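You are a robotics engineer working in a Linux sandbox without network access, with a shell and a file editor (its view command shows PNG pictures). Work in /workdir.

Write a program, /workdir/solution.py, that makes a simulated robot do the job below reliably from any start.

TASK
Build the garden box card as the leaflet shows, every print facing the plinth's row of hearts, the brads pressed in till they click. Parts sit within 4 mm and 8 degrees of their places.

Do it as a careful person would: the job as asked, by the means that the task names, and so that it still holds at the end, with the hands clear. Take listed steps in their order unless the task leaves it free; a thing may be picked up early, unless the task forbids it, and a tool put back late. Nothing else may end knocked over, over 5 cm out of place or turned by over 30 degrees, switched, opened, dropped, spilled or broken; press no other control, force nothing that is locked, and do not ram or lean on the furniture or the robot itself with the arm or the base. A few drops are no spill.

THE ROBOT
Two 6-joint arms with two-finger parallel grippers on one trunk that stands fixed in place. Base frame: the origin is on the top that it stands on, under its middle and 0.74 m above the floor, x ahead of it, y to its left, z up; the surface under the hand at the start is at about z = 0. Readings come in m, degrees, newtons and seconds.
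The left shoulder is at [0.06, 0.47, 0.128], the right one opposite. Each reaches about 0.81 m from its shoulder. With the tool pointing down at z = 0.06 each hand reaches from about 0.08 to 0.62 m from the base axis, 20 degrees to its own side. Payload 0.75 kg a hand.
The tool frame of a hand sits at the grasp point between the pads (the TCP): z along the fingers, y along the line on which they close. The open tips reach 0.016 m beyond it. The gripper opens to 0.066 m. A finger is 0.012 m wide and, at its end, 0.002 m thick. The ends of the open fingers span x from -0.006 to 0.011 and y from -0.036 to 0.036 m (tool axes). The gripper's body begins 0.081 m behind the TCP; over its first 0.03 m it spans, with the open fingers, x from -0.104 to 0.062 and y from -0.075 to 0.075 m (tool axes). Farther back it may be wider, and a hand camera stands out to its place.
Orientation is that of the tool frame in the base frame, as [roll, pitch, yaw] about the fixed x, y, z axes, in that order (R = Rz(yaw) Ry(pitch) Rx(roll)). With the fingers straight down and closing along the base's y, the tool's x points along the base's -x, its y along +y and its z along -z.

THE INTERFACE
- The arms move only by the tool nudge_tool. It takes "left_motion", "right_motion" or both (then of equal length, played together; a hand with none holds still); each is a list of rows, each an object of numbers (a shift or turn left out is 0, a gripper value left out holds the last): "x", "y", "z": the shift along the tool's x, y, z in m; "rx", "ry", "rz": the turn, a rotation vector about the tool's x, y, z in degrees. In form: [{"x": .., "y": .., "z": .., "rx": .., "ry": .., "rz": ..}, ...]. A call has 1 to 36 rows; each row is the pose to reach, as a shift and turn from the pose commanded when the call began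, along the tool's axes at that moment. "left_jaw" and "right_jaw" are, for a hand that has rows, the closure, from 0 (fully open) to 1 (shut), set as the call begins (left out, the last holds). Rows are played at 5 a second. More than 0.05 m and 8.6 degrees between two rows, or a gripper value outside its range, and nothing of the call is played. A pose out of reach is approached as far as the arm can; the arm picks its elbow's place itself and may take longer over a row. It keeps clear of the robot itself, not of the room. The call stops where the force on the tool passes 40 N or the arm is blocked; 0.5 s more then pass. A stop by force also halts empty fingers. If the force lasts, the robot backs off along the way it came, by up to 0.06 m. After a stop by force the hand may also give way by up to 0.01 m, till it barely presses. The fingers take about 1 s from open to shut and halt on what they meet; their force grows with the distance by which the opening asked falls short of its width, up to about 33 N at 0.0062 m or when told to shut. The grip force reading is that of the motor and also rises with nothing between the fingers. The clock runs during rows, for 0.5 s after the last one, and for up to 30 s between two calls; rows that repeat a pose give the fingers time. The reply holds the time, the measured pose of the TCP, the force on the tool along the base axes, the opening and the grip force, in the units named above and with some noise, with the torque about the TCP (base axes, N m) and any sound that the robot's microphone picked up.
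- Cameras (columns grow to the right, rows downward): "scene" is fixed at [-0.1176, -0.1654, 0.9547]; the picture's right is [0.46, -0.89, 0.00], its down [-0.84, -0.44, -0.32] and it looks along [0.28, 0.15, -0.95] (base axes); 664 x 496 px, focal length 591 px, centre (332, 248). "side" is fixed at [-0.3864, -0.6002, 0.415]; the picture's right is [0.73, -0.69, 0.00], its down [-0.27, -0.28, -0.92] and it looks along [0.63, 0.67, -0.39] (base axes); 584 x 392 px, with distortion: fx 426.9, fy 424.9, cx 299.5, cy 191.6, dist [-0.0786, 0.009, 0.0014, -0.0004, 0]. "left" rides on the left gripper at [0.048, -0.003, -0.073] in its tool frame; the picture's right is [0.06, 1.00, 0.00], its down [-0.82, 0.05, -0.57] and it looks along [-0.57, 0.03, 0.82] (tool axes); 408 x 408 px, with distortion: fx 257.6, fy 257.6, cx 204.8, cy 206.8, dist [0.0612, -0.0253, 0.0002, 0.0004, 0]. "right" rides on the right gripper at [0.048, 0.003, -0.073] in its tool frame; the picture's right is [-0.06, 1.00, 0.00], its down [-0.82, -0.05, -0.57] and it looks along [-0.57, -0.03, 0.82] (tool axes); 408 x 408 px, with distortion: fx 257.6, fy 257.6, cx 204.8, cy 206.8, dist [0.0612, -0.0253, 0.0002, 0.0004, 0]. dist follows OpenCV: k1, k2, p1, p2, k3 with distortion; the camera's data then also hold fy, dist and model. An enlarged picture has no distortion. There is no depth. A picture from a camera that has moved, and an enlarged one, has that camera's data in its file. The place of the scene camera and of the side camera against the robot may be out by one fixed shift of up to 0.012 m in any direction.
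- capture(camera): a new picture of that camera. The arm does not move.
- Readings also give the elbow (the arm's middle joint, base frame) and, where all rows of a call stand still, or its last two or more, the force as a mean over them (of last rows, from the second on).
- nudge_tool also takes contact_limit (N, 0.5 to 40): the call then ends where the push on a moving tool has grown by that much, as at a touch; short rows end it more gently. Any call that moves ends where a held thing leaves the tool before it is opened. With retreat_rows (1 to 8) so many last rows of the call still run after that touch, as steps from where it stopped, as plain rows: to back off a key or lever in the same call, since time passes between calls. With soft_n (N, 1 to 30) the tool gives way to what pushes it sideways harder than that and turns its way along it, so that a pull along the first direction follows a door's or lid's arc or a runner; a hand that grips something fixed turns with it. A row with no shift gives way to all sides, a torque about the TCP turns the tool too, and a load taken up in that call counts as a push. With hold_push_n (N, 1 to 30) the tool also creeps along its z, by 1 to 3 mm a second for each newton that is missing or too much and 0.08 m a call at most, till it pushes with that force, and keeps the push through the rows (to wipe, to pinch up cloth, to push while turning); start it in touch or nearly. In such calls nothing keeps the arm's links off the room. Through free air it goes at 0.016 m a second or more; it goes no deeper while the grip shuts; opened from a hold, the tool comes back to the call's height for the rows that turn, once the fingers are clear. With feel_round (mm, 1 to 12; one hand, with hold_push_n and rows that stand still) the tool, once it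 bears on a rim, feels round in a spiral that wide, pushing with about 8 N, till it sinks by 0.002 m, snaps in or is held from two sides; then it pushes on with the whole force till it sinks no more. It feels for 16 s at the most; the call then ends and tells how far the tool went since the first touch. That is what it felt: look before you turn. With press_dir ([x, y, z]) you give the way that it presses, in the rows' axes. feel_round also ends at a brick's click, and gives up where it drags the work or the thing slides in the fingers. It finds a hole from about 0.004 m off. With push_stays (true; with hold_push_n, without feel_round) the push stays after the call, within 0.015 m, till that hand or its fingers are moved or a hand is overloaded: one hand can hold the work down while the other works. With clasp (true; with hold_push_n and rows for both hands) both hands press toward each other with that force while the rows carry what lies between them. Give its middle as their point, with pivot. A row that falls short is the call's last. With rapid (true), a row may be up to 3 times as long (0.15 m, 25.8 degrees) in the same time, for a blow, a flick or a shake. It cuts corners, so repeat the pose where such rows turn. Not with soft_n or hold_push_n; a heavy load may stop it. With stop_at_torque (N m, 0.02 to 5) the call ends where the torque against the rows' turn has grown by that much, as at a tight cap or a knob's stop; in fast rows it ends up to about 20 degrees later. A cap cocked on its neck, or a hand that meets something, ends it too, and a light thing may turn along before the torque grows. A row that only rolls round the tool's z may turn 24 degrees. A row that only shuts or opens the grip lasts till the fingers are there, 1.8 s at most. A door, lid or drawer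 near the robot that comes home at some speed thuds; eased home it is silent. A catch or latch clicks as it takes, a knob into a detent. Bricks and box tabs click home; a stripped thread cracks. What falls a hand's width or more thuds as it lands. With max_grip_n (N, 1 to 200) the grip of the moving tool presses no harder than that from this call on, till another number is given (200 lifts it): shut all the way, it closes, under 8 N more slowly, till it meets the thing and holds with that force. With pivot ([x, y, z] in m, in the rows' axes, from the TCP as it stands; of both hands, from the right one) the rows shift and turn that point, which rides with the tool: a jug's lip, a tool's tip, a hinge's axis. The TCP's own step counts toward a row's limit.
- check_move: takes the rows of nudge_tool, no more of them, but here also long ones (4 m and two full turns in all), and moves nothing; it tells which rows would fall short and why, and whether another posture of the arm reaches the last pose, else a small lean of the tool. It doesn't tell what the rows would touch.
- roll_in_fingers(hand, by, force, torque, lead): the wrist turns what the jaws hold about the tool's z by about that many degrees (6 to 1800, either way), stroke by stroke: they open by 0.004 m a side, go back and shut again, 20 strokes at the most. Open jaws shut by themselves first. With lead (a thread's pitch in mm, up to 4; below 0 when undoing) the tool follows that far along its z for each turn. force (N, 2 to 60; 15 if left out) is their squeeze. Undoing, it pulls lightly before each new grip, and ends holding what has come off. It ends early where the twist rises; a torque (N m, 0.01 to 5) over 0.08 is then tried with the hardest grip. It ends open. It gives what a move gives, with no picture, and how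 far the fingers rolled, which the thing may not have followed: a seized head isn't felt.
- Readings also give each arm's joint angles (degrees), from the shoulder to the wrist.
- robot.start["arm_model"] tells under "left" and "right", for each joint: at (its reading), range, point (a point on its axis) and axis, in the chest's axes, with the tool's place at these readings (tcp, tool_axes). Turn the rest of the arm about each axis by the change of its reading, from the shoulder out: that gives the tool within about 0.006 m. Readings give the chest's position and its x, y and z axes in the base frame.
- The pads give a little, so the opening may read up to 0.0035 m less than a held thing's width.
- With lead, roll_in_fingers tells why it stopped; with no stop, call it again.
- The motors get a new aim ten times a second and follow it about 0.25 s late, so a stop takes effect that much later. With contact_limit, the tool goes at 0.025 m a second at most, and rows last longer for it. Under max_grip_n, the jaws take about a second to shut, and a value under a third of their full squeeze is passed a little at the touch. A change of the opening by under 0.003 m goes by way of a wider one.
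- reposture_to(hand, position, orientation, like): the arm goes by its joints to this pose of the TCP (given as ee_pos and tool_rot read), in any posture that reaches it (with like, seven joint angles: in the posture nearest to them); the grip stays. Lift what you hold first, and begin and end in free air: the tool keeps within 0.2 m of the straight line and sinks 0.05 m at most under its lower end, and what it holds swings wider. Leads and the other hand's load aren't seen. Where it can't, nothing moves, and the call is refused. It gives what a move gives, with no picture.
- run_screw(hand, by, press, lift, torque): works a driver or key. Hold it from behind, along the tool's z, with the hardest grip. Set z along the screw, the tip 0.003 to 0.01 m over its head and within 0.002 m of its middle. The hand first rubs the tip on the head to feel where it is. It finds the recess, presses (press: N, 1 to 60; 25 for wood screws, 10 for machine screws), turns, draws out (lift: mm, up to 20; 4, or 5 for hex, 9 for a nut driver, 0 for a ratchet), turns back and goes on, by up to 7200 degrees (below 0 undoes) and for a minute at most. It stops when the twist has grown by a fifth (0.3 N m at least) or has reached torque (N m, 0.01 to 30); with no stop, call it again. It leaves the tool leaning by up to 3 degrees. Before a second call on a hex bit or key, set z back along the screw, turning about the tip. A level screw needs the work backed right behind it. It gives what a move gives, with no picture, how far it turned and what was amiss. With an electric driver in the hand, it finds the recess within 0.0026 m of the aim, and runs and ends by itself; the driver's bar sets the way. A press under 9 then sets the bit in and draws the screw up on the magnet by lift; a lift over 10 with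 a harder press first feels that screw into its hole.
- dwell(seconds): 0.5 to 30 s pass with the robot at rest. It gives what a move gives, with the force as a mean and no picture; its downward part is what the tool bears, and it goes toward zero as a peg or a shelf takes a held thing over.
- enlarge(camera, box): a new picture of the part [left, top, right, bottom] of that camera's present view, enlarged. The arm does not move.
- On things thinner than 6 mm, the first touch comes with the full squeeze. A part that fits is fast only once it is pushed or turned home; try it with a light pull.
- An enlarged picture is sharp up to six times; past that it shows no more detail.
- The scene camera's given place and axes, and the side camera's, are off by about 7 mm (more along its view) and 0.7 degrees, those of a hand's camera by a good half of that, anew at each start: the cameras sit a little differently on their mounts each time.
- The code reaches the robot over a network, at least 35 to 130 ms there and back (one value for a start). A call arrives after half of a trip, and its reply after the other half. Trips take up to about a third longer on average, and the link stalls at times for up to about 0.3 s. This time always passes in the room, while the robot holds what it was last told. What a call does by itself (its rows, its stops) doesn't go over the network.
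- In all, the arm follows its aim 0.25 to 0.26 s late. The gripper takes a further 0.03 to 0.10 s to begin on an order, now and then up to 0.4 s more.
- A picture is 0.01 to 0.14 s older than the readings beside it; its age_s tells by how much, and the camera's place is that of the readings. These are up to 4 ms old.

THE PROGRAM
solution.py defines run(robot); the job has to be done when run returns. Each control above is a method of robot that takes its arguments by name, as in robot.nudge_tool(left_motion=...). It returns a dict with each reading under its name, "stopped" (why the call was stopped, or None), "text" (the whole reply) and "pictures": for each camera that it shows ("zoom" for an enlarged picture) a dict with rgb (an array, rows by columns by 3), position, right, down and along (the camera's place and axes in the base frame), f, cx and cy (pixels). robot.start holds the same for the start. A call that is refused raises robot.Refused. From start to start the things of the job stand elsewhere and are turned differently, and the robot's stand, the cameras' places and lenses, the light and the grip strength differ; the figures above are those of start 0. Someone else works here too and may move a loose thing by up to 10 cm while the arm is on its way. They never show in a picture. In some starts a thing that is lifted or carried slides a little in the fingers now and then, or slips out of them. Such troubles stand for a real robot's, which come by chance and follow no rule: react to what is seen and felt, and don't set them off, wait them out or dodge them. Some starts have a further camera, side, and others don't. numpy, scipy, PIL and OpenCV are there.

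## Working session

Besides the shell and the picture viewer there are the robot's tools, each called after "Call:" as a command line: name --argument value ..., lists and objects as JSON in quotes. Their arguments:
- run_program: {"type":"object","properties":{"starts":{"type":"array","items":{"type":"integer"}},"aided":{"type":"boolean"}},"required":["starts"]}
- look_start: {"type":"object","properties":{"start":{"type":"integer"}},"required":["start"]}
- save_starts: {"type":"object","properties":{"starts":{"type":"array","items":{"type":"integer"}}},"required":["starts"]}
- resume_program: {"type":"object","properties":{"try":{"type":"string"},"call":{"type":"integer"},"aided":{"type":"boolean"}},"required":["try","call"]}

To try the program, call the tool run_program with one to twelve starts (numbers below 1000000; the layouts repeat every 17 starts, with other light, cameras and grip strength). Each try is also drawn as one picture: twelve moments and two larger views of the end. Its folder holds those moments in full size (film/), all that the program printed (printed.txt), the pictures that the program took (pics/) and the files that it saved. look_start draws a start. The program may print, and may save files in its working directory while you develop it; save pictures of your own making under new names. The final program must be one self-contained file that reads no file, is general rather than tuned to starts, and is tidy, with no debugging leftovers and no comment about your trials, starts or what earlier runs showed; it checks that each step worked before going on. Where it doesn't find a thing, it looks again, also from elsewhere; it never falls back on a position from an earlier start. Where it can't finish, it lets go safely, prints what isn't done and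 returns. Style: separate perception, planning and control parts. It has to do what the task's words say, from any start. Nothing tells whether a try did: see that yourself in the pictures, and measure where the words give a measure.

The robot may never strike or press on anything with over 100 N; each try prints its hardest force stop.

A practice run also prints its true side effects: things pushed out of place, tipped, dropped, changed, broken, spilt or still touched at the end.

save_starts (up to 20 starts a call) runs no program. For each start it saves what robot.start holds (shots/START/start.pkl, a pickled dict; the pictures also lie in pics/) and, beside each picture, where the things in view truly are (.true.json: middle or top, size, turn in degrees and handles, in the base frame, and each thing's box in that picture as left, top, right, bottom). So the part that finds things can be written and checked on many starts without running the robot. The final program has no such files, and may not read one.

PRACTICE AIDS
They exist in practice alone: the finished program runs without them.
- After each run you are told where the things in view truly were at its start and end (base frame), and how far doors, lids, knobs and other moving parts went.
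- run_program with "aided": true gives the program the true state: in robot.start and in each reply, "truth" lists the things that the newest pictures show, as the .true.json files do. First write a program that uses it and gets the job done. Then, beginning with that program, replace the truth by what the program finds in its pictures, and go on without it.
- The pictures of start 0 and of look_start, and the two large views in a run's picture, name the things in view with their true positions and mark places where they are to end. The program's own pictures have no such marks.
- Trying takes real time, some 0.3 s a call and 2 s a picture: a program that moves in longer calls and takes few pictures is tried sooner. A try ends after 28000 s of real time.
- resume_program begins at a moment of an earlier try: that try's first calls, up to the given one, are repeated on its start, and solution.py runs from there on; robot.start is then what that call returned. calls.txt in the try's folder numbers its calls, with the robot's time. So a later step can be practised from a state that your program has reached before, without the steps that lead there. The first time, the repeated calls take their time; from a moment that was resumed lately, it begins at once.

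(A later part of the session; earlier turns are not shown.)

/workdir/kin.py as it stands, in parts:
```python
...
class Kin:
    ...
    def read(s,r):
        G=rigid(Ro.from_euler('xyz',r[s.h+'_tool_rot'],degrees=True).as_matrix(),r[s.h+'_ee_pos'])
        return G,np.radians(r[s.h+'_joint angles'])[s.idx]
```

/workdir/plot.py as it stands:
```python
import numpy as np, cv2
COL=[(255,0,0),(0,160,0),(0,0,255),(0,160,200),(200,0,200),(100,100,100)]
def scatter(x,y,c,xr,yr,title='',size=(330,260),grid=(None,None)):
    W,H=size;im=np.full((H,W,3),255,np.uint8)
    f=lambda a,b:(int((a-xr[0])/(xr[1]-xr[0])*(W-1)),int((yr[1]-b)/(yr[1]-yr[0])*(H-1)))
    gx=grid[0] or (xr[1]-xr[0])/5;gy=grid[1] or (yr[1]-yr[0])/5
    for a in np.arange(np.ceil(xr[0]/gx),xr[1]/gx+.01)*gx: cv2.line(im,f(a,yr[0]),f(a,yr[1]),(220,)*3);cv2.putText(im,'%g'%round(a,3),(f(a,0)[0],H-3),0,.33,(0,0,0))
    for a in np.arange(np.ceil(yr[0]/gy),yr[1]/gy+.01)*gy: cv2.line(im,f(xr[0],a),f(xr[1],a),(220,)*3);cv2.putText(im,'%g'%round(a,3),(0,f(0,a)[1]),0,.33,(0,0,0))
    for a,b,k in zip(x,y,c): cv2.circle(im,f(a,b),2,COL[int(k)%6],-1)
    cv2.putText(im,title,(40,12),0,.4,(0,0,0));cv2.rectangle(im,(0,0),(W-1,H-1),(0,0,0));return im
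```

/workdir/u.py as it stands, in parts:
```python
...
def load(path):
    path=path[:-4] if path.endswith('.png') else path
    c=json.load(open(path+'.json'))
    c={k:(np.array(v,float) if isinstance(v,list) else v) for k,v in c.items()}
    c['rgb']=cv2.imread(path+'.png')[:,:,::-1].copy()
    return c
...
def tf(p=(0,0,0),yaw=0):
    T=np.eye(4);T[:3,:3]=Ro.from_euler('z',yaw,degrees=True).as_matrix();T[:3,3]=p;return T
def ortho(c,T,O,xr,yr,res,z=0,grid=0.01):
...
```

Call:
run_program --starts '[2,5]' --aided true

```text
start 2: the program ran to its end; ended at 220 s after 133 calls; force stops 0; side effects: wd plinth is still touched; picture: runs/007_start2/film.png
truly, at the start (base frame, m): slotted plinth middle [0.202, 0.071, 0.009], turned -27.0 degrees; sky panel middle [0.169, 0.311, 0.065], turned -86.0 degrees; tree cut-out middle [0.254, -0.205, 0.057], turned -90.0 degrees; cloud cut-out middle [0.254, -0.275, 0.058], turned -90.0 degrees; sun cut-out middle [0.254, -0.135, 0.062], turned -90.0 degrees; hill strip middle [0.129, 0.308, 0.038], turned -86.0 degrees; pink flower cut-out middle [0.2, -0.231, 0.041], turned -90.0 degrees; orange flower cut-out middle [0.2, -0.283, 0.044], turned -90.0 degrees; butterfly cut-out middle [0.2, -0.179, 0.047], turned -90.0 degrees; red flower cut-out middle [0.2, -0.127, 0.039], turned -90.0 degrees; meadow strip middle [0.087, 0.305, 0.028], turned -86.0 degrees; hello banner middle [0.045, 0.302, 0.022], turned -86.0 degrees; dotted side wall middle [0.212, 0.314, 0.071], turned -86.0 degrees; dotted side wall middle [0.254, 0.317, 0.071], turned -86.0 degrees; roof strip middle [0.114, -0.205, 0.03], turned -90.0 degrees; pink brad middle [0.082, -0.068, 0.009], turned 167.0 degrees
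truly, at the end (base frame, m): slotted plinth middle [0.201, 0.071, 0.009], turned -27.0 degrees; sky panel middle [0.169, 0.311, 0.065], turned -86.0 degrees; tree cut-out middle [0.254, -0.205, 0.057], turned -90.0 degrees; cloud cut-out middle [0.254, -0.275, 0.058], turned -90.0 degrees; sun cut-out middle [0.258, -0.135, 0.062], turned -90.0 degrees; hill strip middle [0.129, 0.308, 0.038], turned -86.0 degrees; pink flower cut-out middle [0.2, -0.231, 0.041], turned -90.0 degrees; orange flower cut-out middle [0.2, -0.283, 0.044], turned -90.0 degrees; butterfly cut-out middle [0.2, -0.179, 0.047], turned -90.0 degrees; red flower cut-out middle [0.2, -0.127, 0.039], turned -90.0 degrees; meadow strip middle [0.087, 0.305, 0.028], turned -86.0 degrees; hello banner middle [0.045, 0.302, 0.022], turned -86.0 degrees; dotted side wall middle [0.212, 0.314, 0.071], turned -86.0 degrees; dotted side wall middle [0.254, 0.317, 0.071], turned -86.0 degrees; roof strip middle [0.114, -0.205, 0.03], turned -90.0 degrees; pink brad middle [0.082, -0.068, 0.009], turned 167.0 degrees
time_s: 3.4
left_ee_pos: [0.1993, 0.0809, 0.1161]
left_tool_rot: [179.4, -0.3, 179.7]
left_force: [0.5, -1.6, 1.3]
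left_ft_torque: [0.1, 0.0, -0.02]
left_finger_gap: 0.066
left_gripper_force: 0.1
left_joint angles: [70.3, 13.8, 0.0, 93.6, 0.1, 73.3, 69.9]
left_elbow: [0.1042, 0.3481, 0.405]
right_ee_pos: [0.1708, -0.2001, 0.1644]
right_tool_rot: [-179.4, -0.9, -150.1]
right_force: [0.7, 2.4, 0.9]
right_ft_torque: [-0.09, 0.02, 0.01]
right_finger_gap: 0.066
right_gripper_force: 0.0
right_joint angles: [67.7, -10.5, 0.0, 114.0, 0.1, 77.7, 37.7]
right_elbow: [0.0607, -0.4671, 0.4339]
chest position: [-0.0002, 0.0001, 0.128]
chest axes: [[1.0, 0.0, 0.0], [0.0, 1.0, 0.0], [0.0, 0.0, 1.0]]
left hand would fall short: row 2 (row 2: the arm is stretched; short by 0.618 m and 0.0 degrees; no clear posture reaches the last pose from here)

start 5: the program ran to its end; ended at 211 s after 133 calls; force stops 0; side effects: wd plinth is still touched; picture: runs/007_start5/film.png
truly, at the start (base frame, m): slotted plinth middle [0.149, 0.048, 0.009], turned -74.0 degrees; sky panel middle [0.17, 0.265, 0.065], turned -90.0 degrees; tree cut-out middle [0.244, -0.263, 0.057], turned -89.0 degrees; cloud cut-out middle [0.245, -0.333, 0.058], turned -89.0 degrees; sun cut-out middle [0.243, -0.193, 0.062], turned -89.0 degrees; hill strip middle [0.129, 0.265, 0.038], turned -90.0 degrees; pink flower cut-out middle [0.191, -0.29, 0.041], turned -89.0 degrees; orange flower cut-out middle [0.191, -0.342, 0.044], turned -89.0 degrees; butterfly cut-out middle [0.19, -0.238, 0.047], turned -89.0 degrees; red flower cut-out middle [0.189, -0.186, 0.039], turned -89.0 degrees; meadow strip middle [0.087, 0.265, 0.028], turned -90.0 degrees; hello banner middle [0.045, 0.265, 0.022], turned -90.0 degrees; dotted side wall middle [0.213, 0.265, 0.071], turned -90.0 degrees;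 dotted side wall middle [0.255, 0.265, 0.071], turned -90.0 degrees; roof strip middle [0.104, -0.265, 0.03], turned -89.0 degrees; pink brad middle [0.298, -0.195, 0.009], turned -168.0 degrees
truly, at the end (base frame, m): slotted plinth middle [0.147, 0.051, 0.009], turned -73.0 degrees; sky panel middle [0.17, 0.265, 0.065], turned -90.0 degrees; tree cut-out middle [0.244, -0.263, 0.057], turned -89.0 degrees; cloud cut-out middle [0.245, -0.333, 0.058], turned -89.0 degrees; sun cut-out middle [0.243, -0.193, 0.062], turned -89.0 degrees; hill strip middle [0.129, 0.265, 0.038], turned -90.0 degrees; pink flower cut-out middle [0.191, -0.29, 0.041], turned -89.0 degrees; orange flower cut-out middle [0.191, -0.342, 0.044], turned -89.0 degrees; butterfly cut-out middle [0.19, -0.238, 0.047], turned -89.0 degrees; red flower cut-out middle [0.189, -0.186, 0.039], turned -89.0 degrees; meadow strip middle [0.087, 0.265, 0.028], turned -90.0 degrees; hello banner middle [0.045, 0.265, 0.022], turned -90.0 degrees; dotted side wall middle [0.213, 0.265, 0.071], turned -90.0 degrees; dotted side wall middle [0.255, 0.265, 0.071], turned -90.0 degrees; roof strip middle [0.104, -0.265, 0.03], turned -89.0 degrees; pink brad middle [0.298, -0.195, 0.009], turned -168.0 degrees
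time_s: 2.9
left_ee_pos: [0.2005, 0.0811, 0.1085]
left_tool_rot: [178.3, -0.9, -180.0]
left_force: [2.5, -4.2, -0.3]
left_ft_torque: [0.07, 0.04, 0.04]
left_finger_gap: 0.0661
left_gripper_force: 0.0
left_joint angles: [70.0, 15.0, 0.0, 93.2, 0.4, 73.7, 69.9]
left_elbow: [0.1061, 0.343, 0.402]
right_ee_pos: [0.1702, -0.2006, 0.1642]
right_tool_rot: [-179.3, -0.9, -150.2]
right_force: [0.7, 3.0, 0.7]
right_ft_torque: [-0.08, 0.01, -0.01]
right_finger_gap: 0.0661
right_gripper_force: 0.0
right_joint angles: [67.7, -10.6, 0.0, 114.1, 0.1, 77.7, 37.9]
right_elbow: [0.061, -0.4669, 0.4341]
chest position: [-0.0001, 0.0, 0.1281]
chest axes: [[1.0, 0.0, 0.0], [0.0, 1.0, 0.0], [0.0, 0.0, 1.0]]
left hand would fall short: row 2 (row 2: the arm is stretched; short by 0.618 m and 0.0 degrees; no clear posture reaches the last pose from here)
```

```bash
cd /workdir; cat > t5.py <<'E'
from plot import *; import pickle
rows=[];rows2=[]
for s in(2,5):
  L=pickle.load(open(f'runs/007_start{s}/log.pkl','rb'))['log']
  for h in('left','right'):
    E=[l for l in L if l[0]==h][2:];ims=[];ims2=[]
    n=np.array([l[1] for l in E]);q,e,d,q1=[np.degrees([l[k] for l in E]) for k in(2,3,4,5)];m=n>0
    for j in range(6):
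        ims.append(scatter((e+d)[m,j],(q1-q)[m,j],np.log2(n[m]),(-2,2),(-1,1),f'{s} {h} j{j}',grid=(.5,.2),size=(330,300)))
        ims2.append(scatter(e[~m,j],(q1-q-e)[~m,j],n[~m],(-1,1),(-.5,.5),f'{s} {h} j{j}',grid=(.5,.2),size=(330,130)))
    rows.append(np.hstack(ims));rows2.append(np.hstack(ims2))
cv2.imwrite('v/a.png',np.vstack(rows+rows2))
E
python3 t5.py
```

```text
(no output)
```

View /workdir/v/a.png

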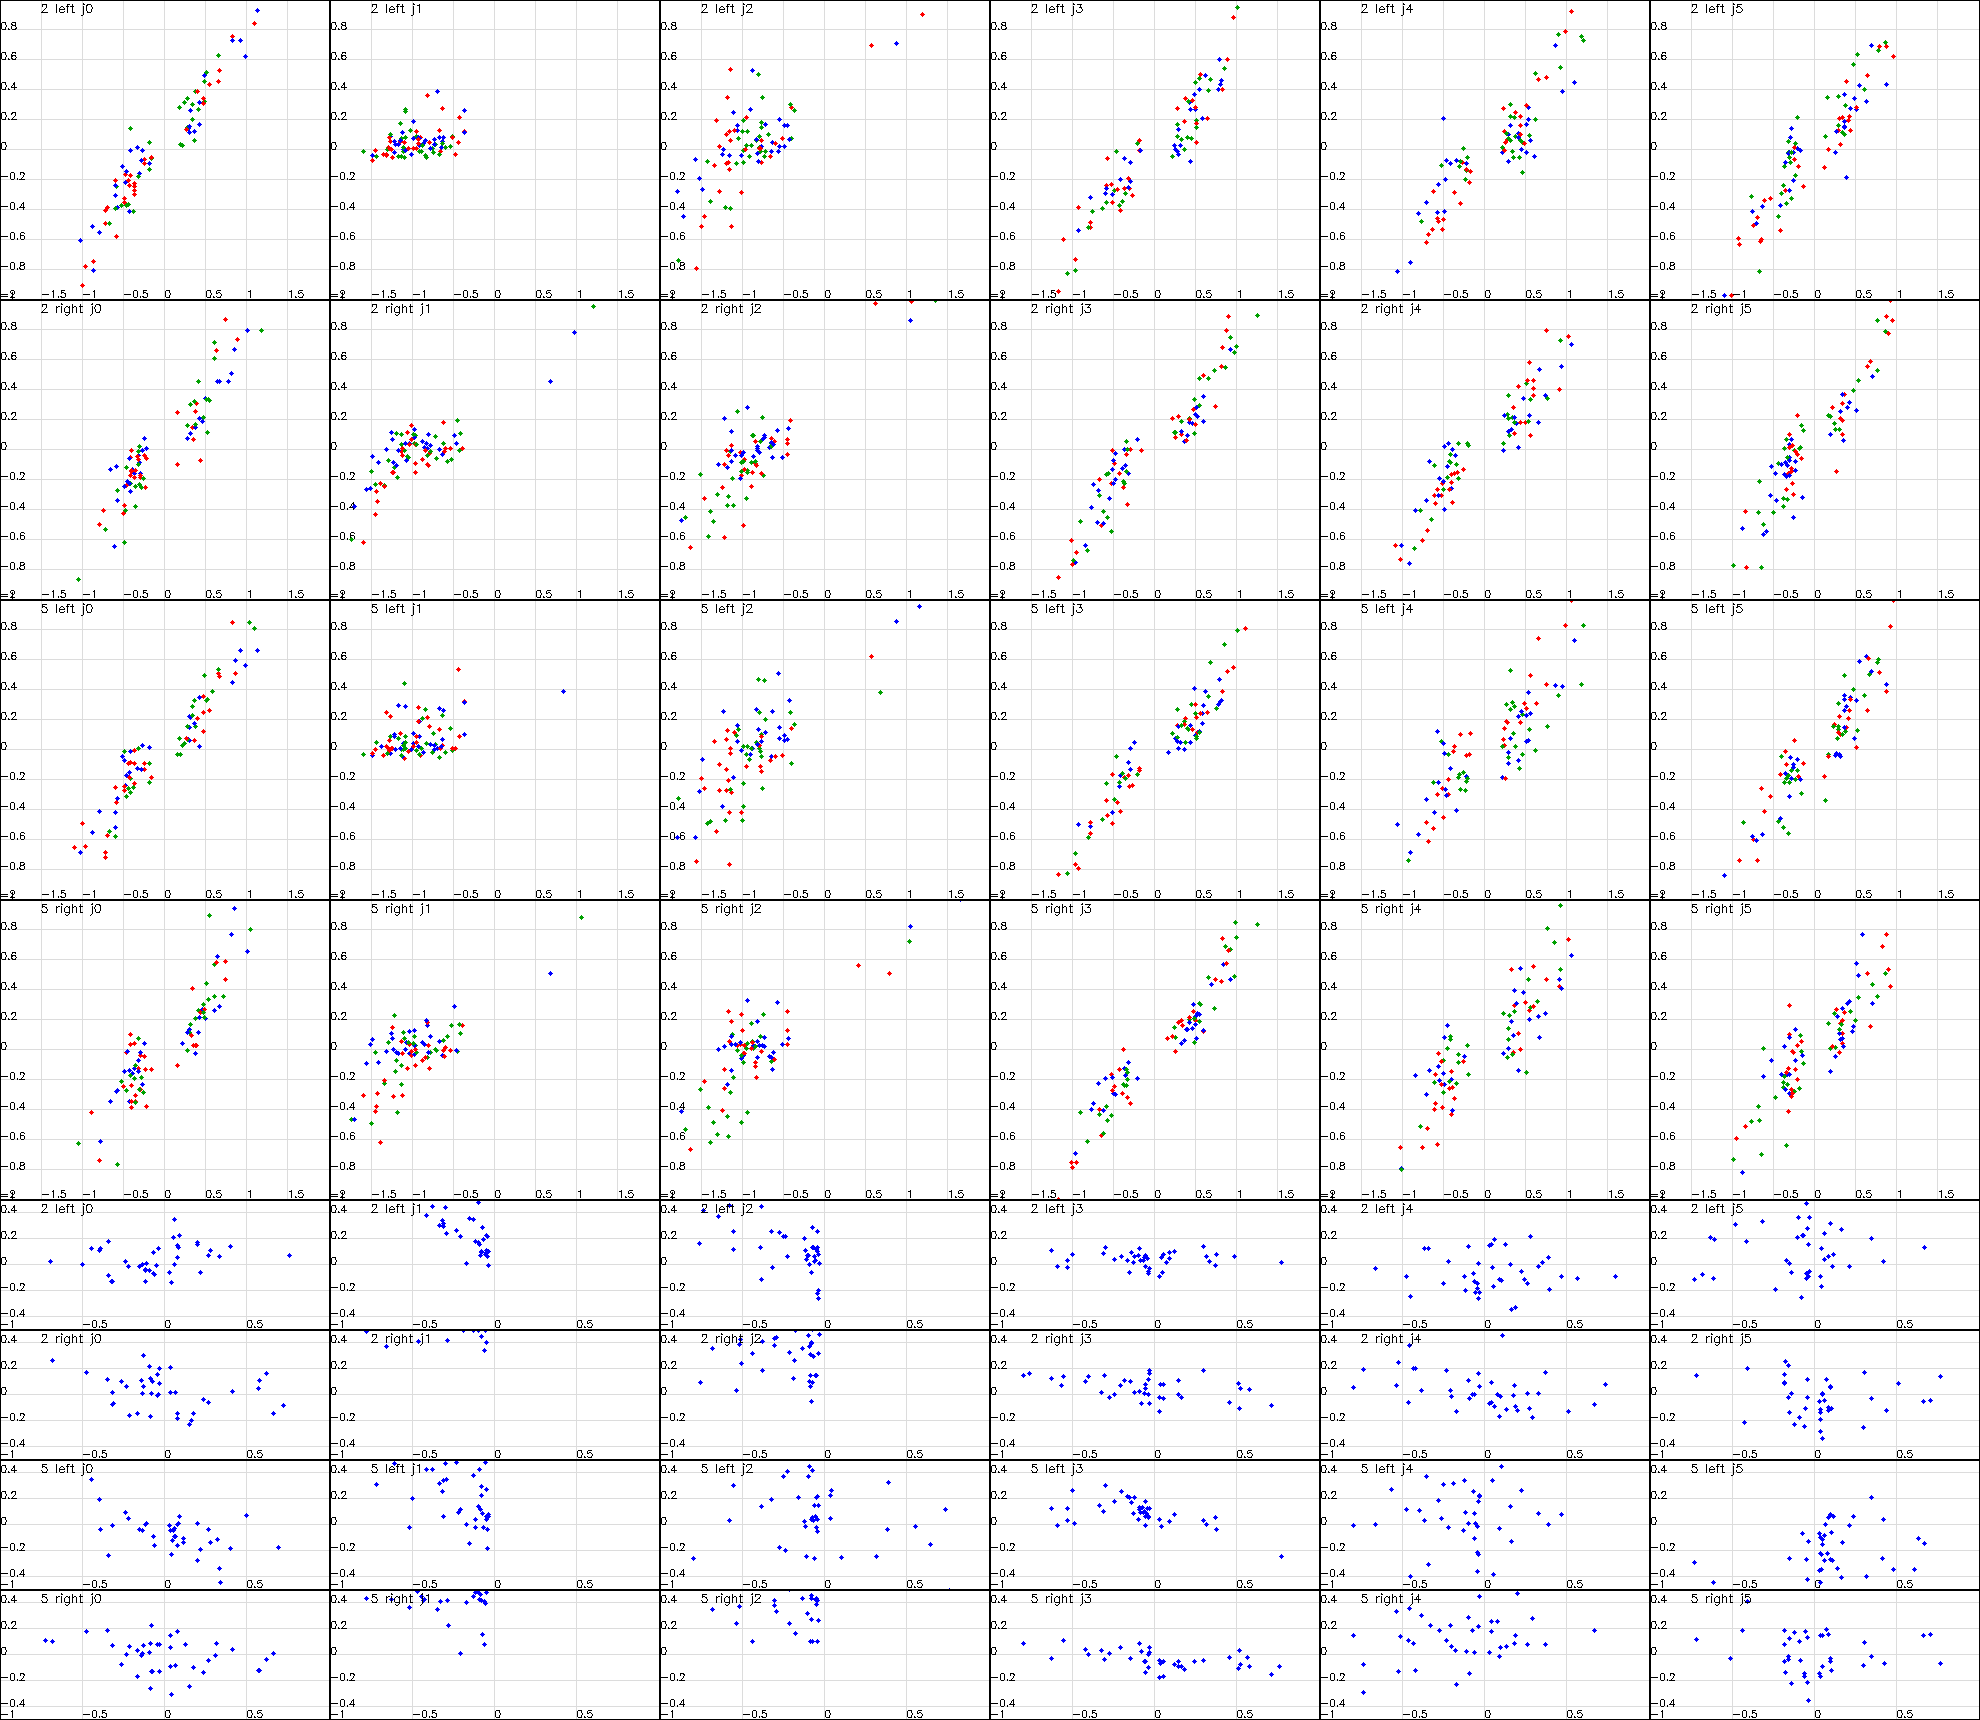

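```bash
cd /workdir; cat > t6.py <<'E'
from plot import *; import pickle
from kin import *
np.set_printoptions(precision=2,suppress=True,linewidth=200)
rows=[]
for s,h in((2,'right'),(5,'right'),(2,'left')):
    D=pickle.load(open(f'runs/007_start{s}/log.pkl','rb'));L=D['log'];k=Kin(D['start'],h)
    E=[l for l in L if l[0]==h][2:]
    n=np.array([l[1] for l in E]);q,e,d,q1=[np.degrees([l[k] for l in E]) for k in(2,3,4,5)];t=np.arange(len(n))
    r=q1-q-e
    rows.append(np.hstack([scatter(t,r[:,j],np.sign(e[:,j])+1,(0,130),(-.5,.5) if j not in(1,2) else(-.3,1.2),f'{s} {h} j{j} vs t',size=(330,250)) for j in range(6)]))
    rows.append(np.hstack([scatter((q+e)[:,j],r[:,j],np.sign(e[:,j])+1,((q+e)[:,j].min(),(q+e)[:,j].max()),(-.5,.5) if j not in(1,2) else(-.3,1.2),f'{s} {h} j{j} vs q',size=(330,250)) for j in range(6)]))
    print(np.corrcoef(r.T))
    qr=np.array([np.degrees(k.read(l[6])[1]) for l in E]);print('ik-read',(q1-qr).mean(0),(q1-qr).std(0))
cv2.imwrite('v/a.png',np.vstack(rows))
E
python3 t6.py
```

```text
[[ 1.    0.01  0.11 -0.2  -0.    0.64]
 [ 0.01  1.   -0.    0.03  0.1  -0.09]
 [ 0.11 -0.    1.    0.19 -0.22 -0.09]
 [-0.2   0.03  0.19  1.   -0.02 -0.17]
 [-0.    0.1  -0.22 -0.02  1.    0.04]
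 [ 0.64 -0.09 -0.09 -0.17  0.04  1.  ]]
ik-read [-0.01 -0.02  0.   -0.    0.   -0.  ] [0.04 0.04 0.05 0.04 0.05 0.05]
[[ 1.   -0.07  0.05 -0.12  0.01  0.68]
 [-0.07  1.   -0.02  0.05  0.15  0.07]
 [ 0.05 -0.02  1.   -0.02 -0.21  0.09]
 [-0.12  0.05 -0.02  1.    0.09 -0.09]
 [ 0.01  0.15 -0.21  0.09  1.    0.  ]
 [ 0.68  0.07  0.09 -0.09  0.    1.  ]]
ik-read [-0.   -0.01  0.02  0.   -0.01  0.  ] [0.04 0.04 0.04 0.04 0.05 0.05]
[[ 1.   -0.01 -0.07 -0.41  0.16  0.46]
 [-0.01  1.    0.05  0.09  0.04 -0.01]
 [-0.07  0.05  1.   -0.17 -0.43 -0.09]
 [-0.41  0.09 -0.17  1.    0.03 -0.3 ]
 [ 0.16  0.04 -0.43  0.03  1.    0.23]
 [ 0.46 -0.01 -0.09 -0.3   0.23  1.  ]]
ik-read [-0.   -0.    0.   -0.    0.01 -0.01] [0.03 0.04 0.05 0.04 0.05 0.05]
```

View /workdir/v/a.png

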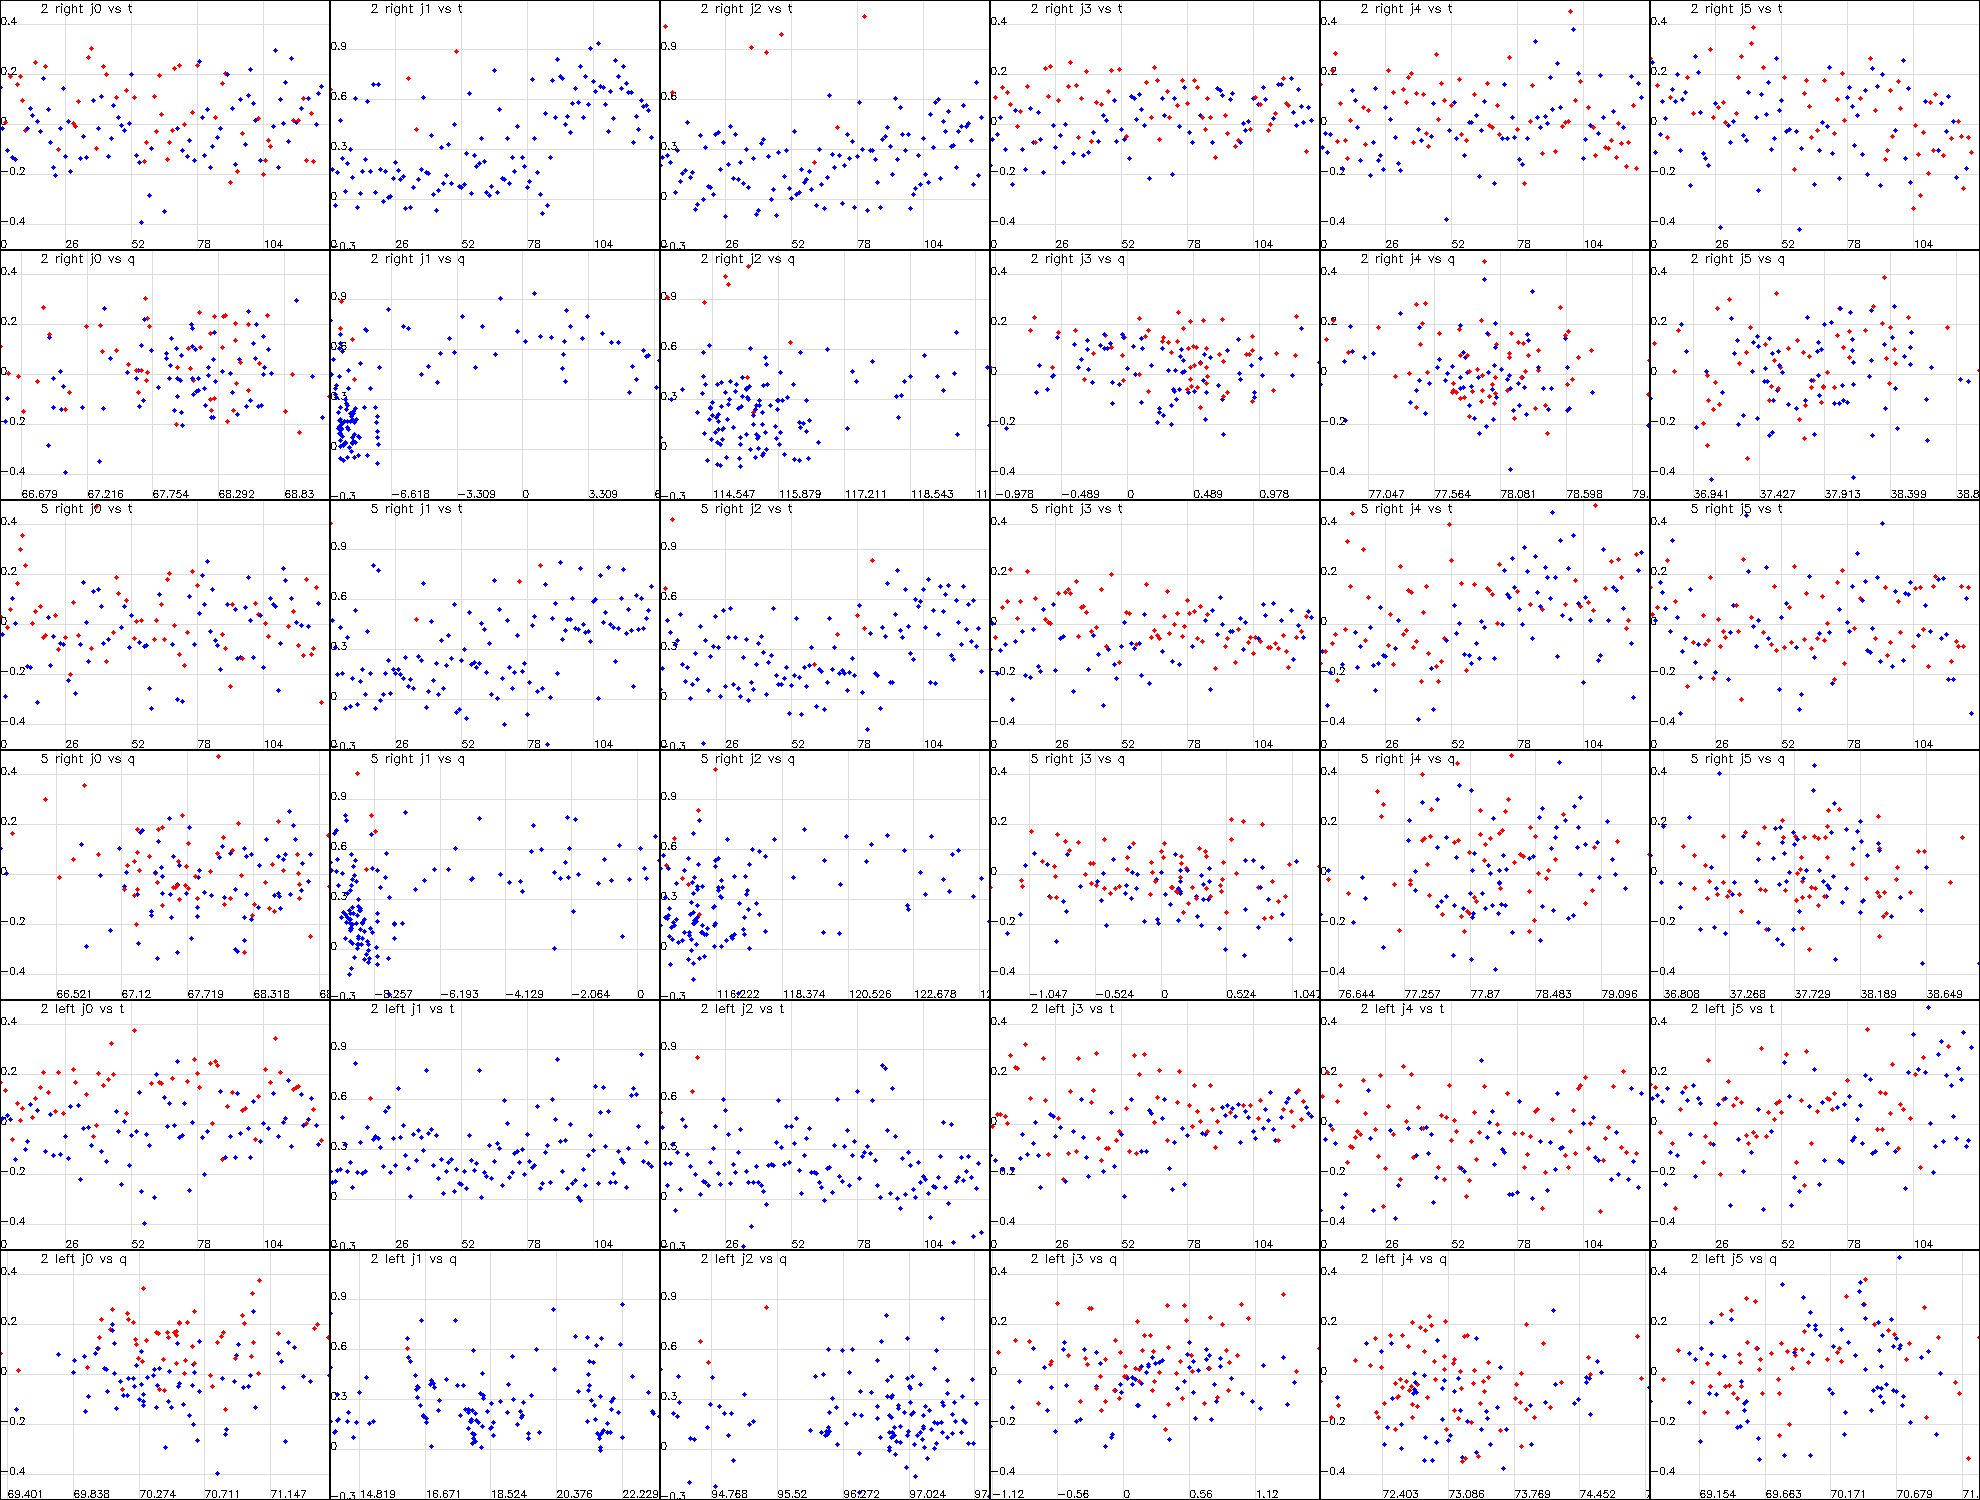

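```bash
cd /workdir; cat > t7.py <<'E'
from u import *
T2=np.load('v/T2.npy')
def two(names,O,xr,yr,z,res=.00025):
    ims=[ortho(load('runs/003_start2/pics/%s_zoom'%n),T2,O,xr,yr,res,z) for n in names]
    out=ims[0].copy()
    for i in ims[1:]:
        m=(out.sum(2)==0)|(cv2.erode((out.sum(2)>0).astype(np.uint8),np.ones((5,5)))==0);m=cv2.blur((out.sum(2)==0).astype(np.float32),(15,15))>.3;out[m]=i[m]
    return out
a=two(['029','031'],tf([0.169,0.311,0],-86),(-.09,.09),(-.16,.13),.018)
b=two(['035','033'],tf([0.114,-0.205,0],-90),(-.12,.12),(-.11,.18),.018)
cv2.imwrite('v/a.png',np.hstack([a,b]))
c=two(['035'],tf([0.114,-0.205,0],-90),(-.1,.1),(-.04,.04),.031,.00025/2*240/230*1)
cv2.imwrite('v/b.png',c)
E
python3 t7.py
```

```text
Traceback (most recent call last):
  File "/workdir/t7.py", line 11, in <module>
    cv2.imwrite('v/a.png',np.hstack([a,b]))
                          ~~~~~~~~~^^^^^^^
ValueError: all the input array dimensions except for the concatenation axis must match exactly, but along dimension 0, the array at index 0 has size 1161 and the array at index 1 has size 1160
```

View /workdir/v/a.png

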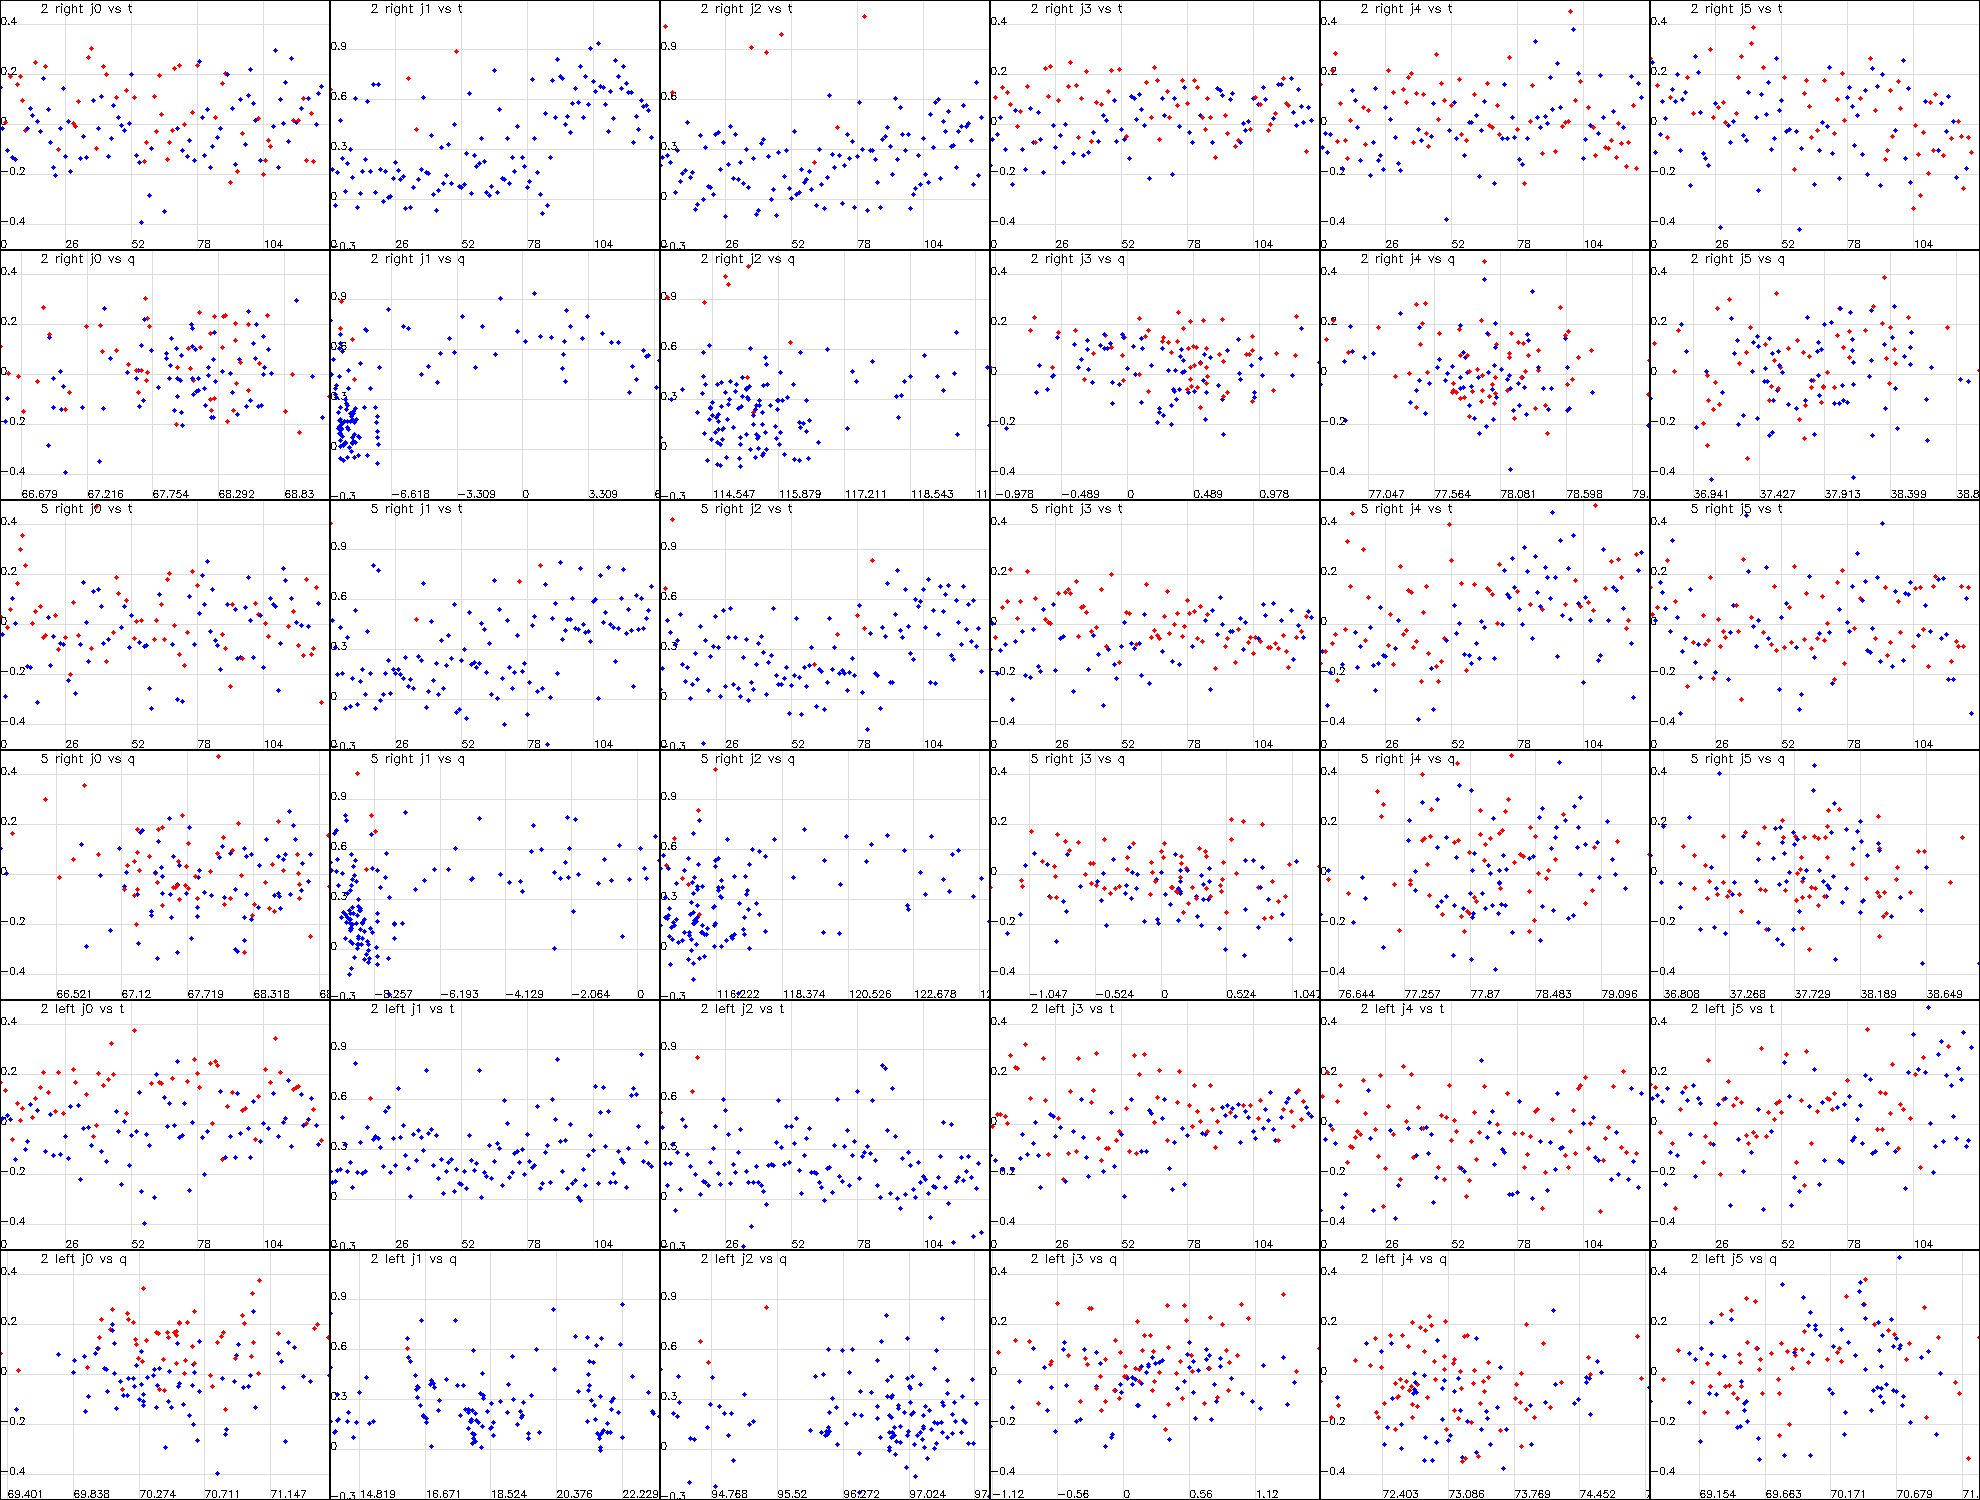

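View /workdir/v/b.png

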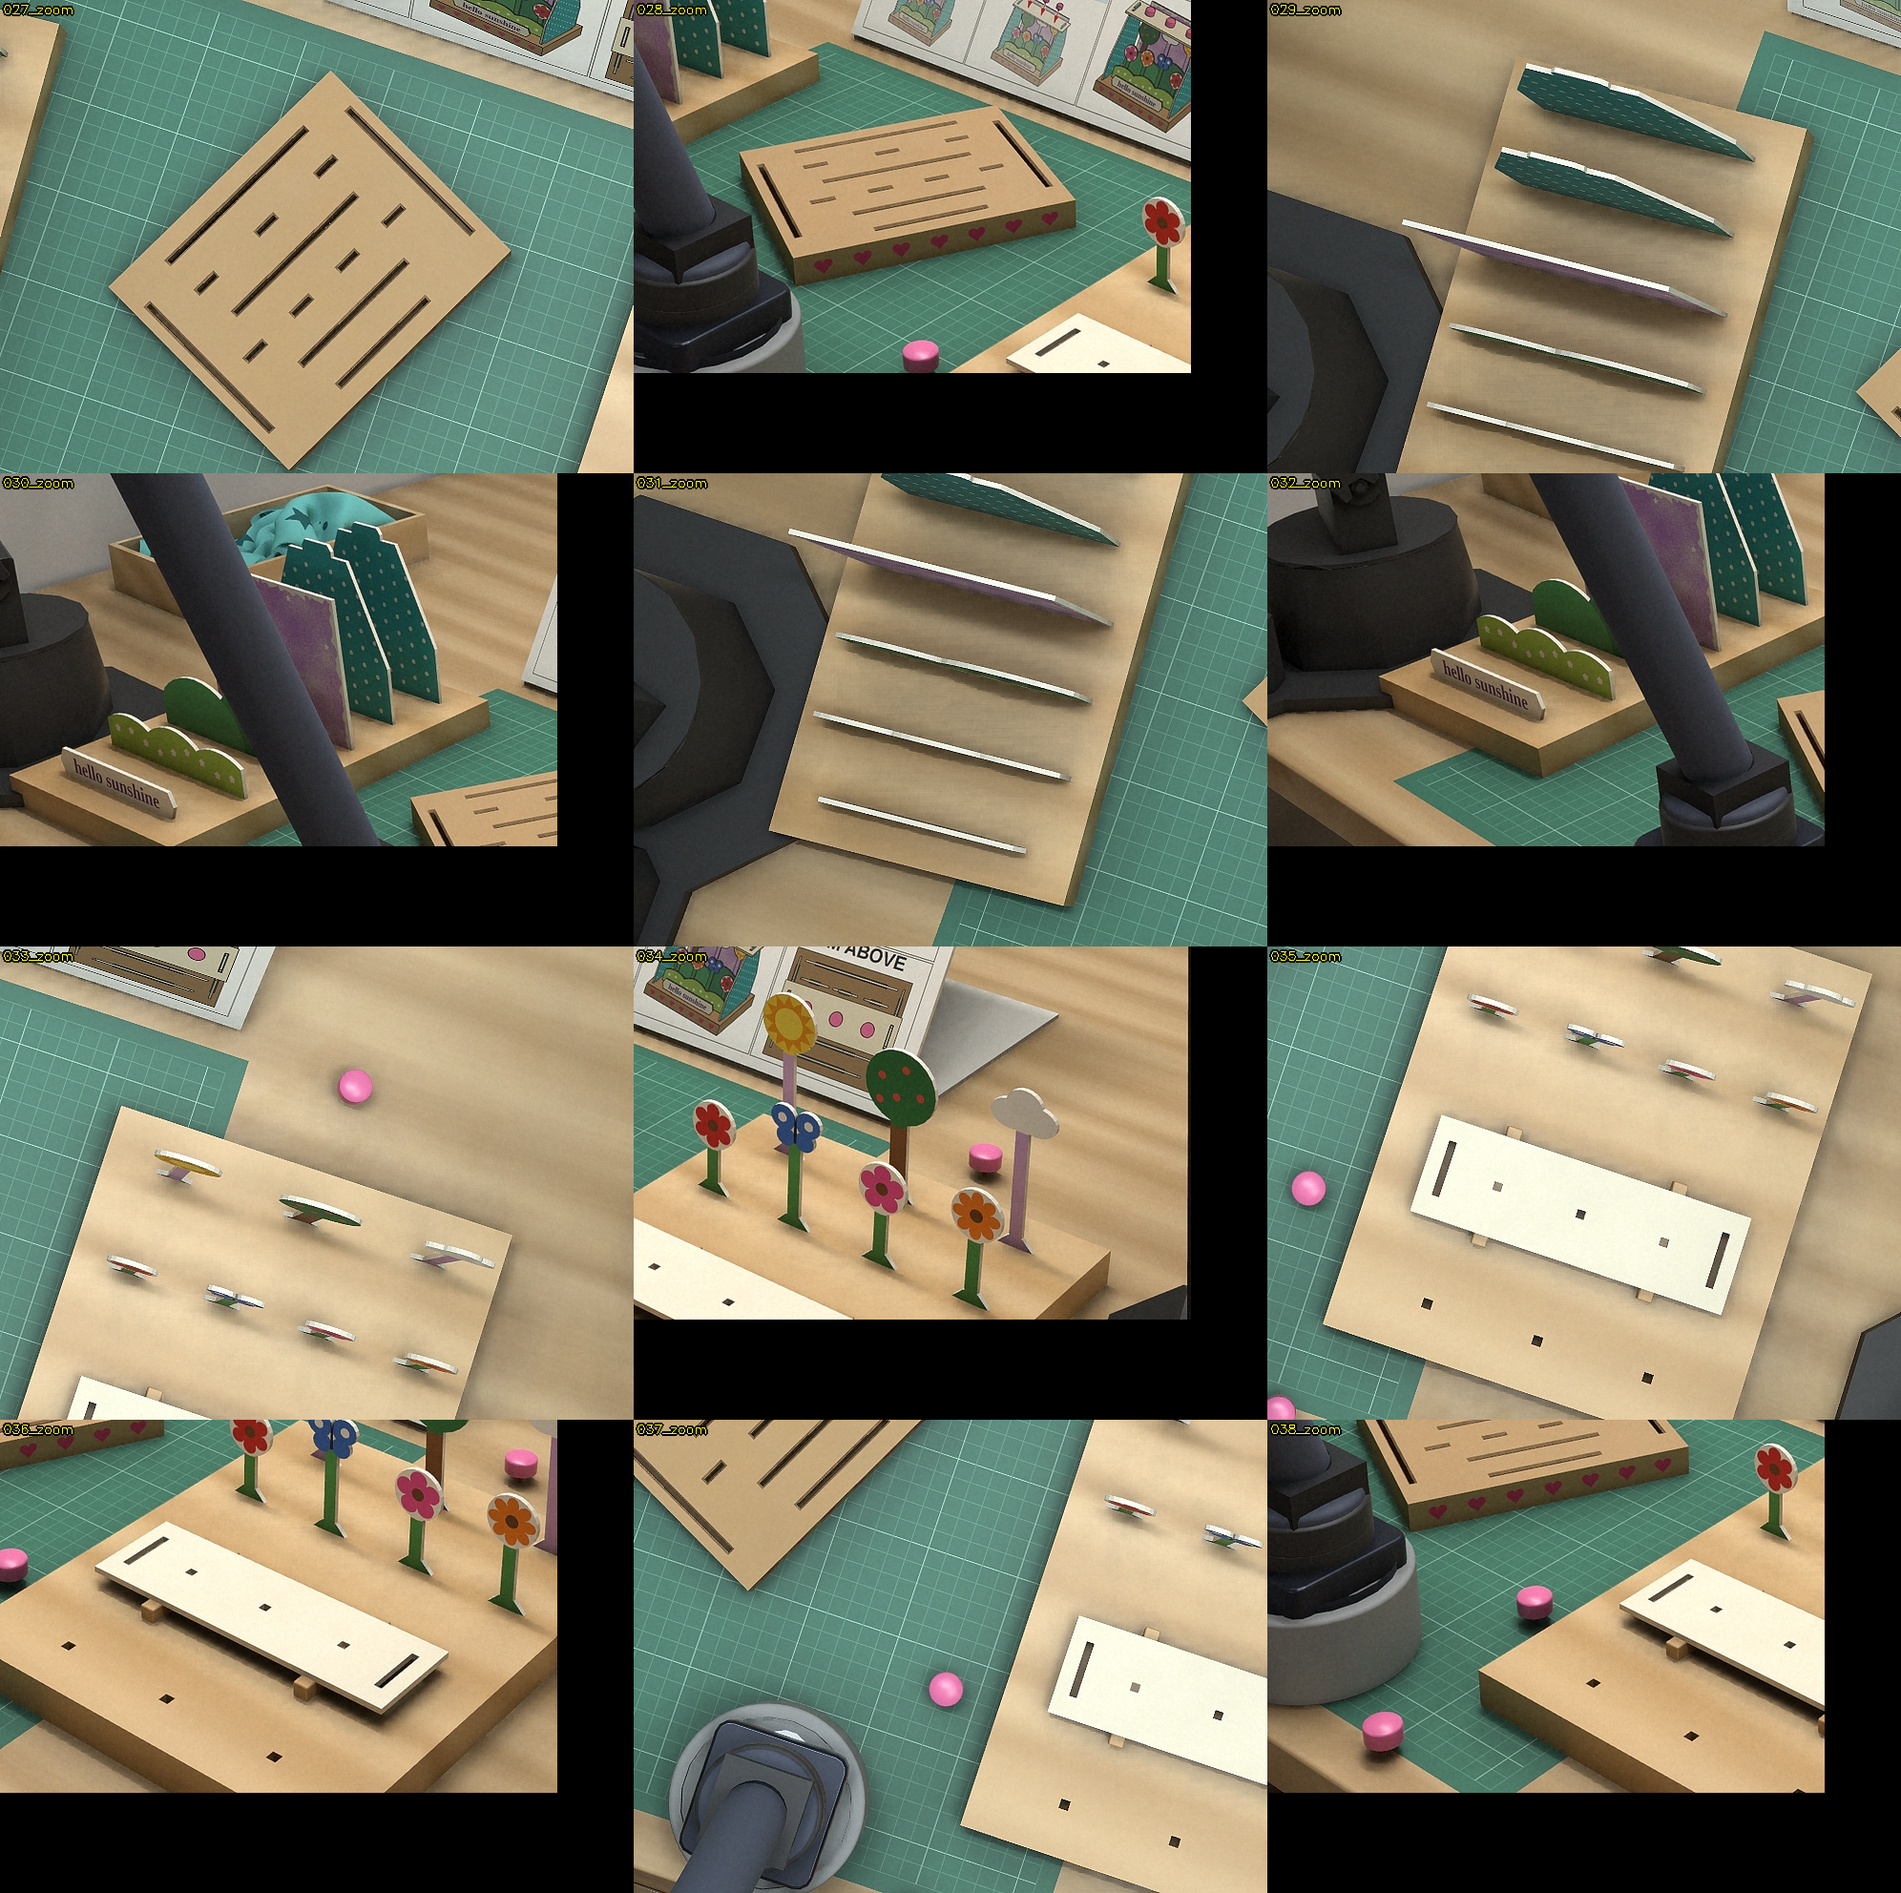

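```bash
cd /workdir; sed -i "s/np.hstack(\[a,b\])/np.hstack([a[:1160],b[:1160]])/; s#v/a.png#v/racks.png#; s#v/b.png#v/roof.png#" t7.py; python3 t7.py; rm -f v/a.png v/b.png
```

```text
(no output)
```

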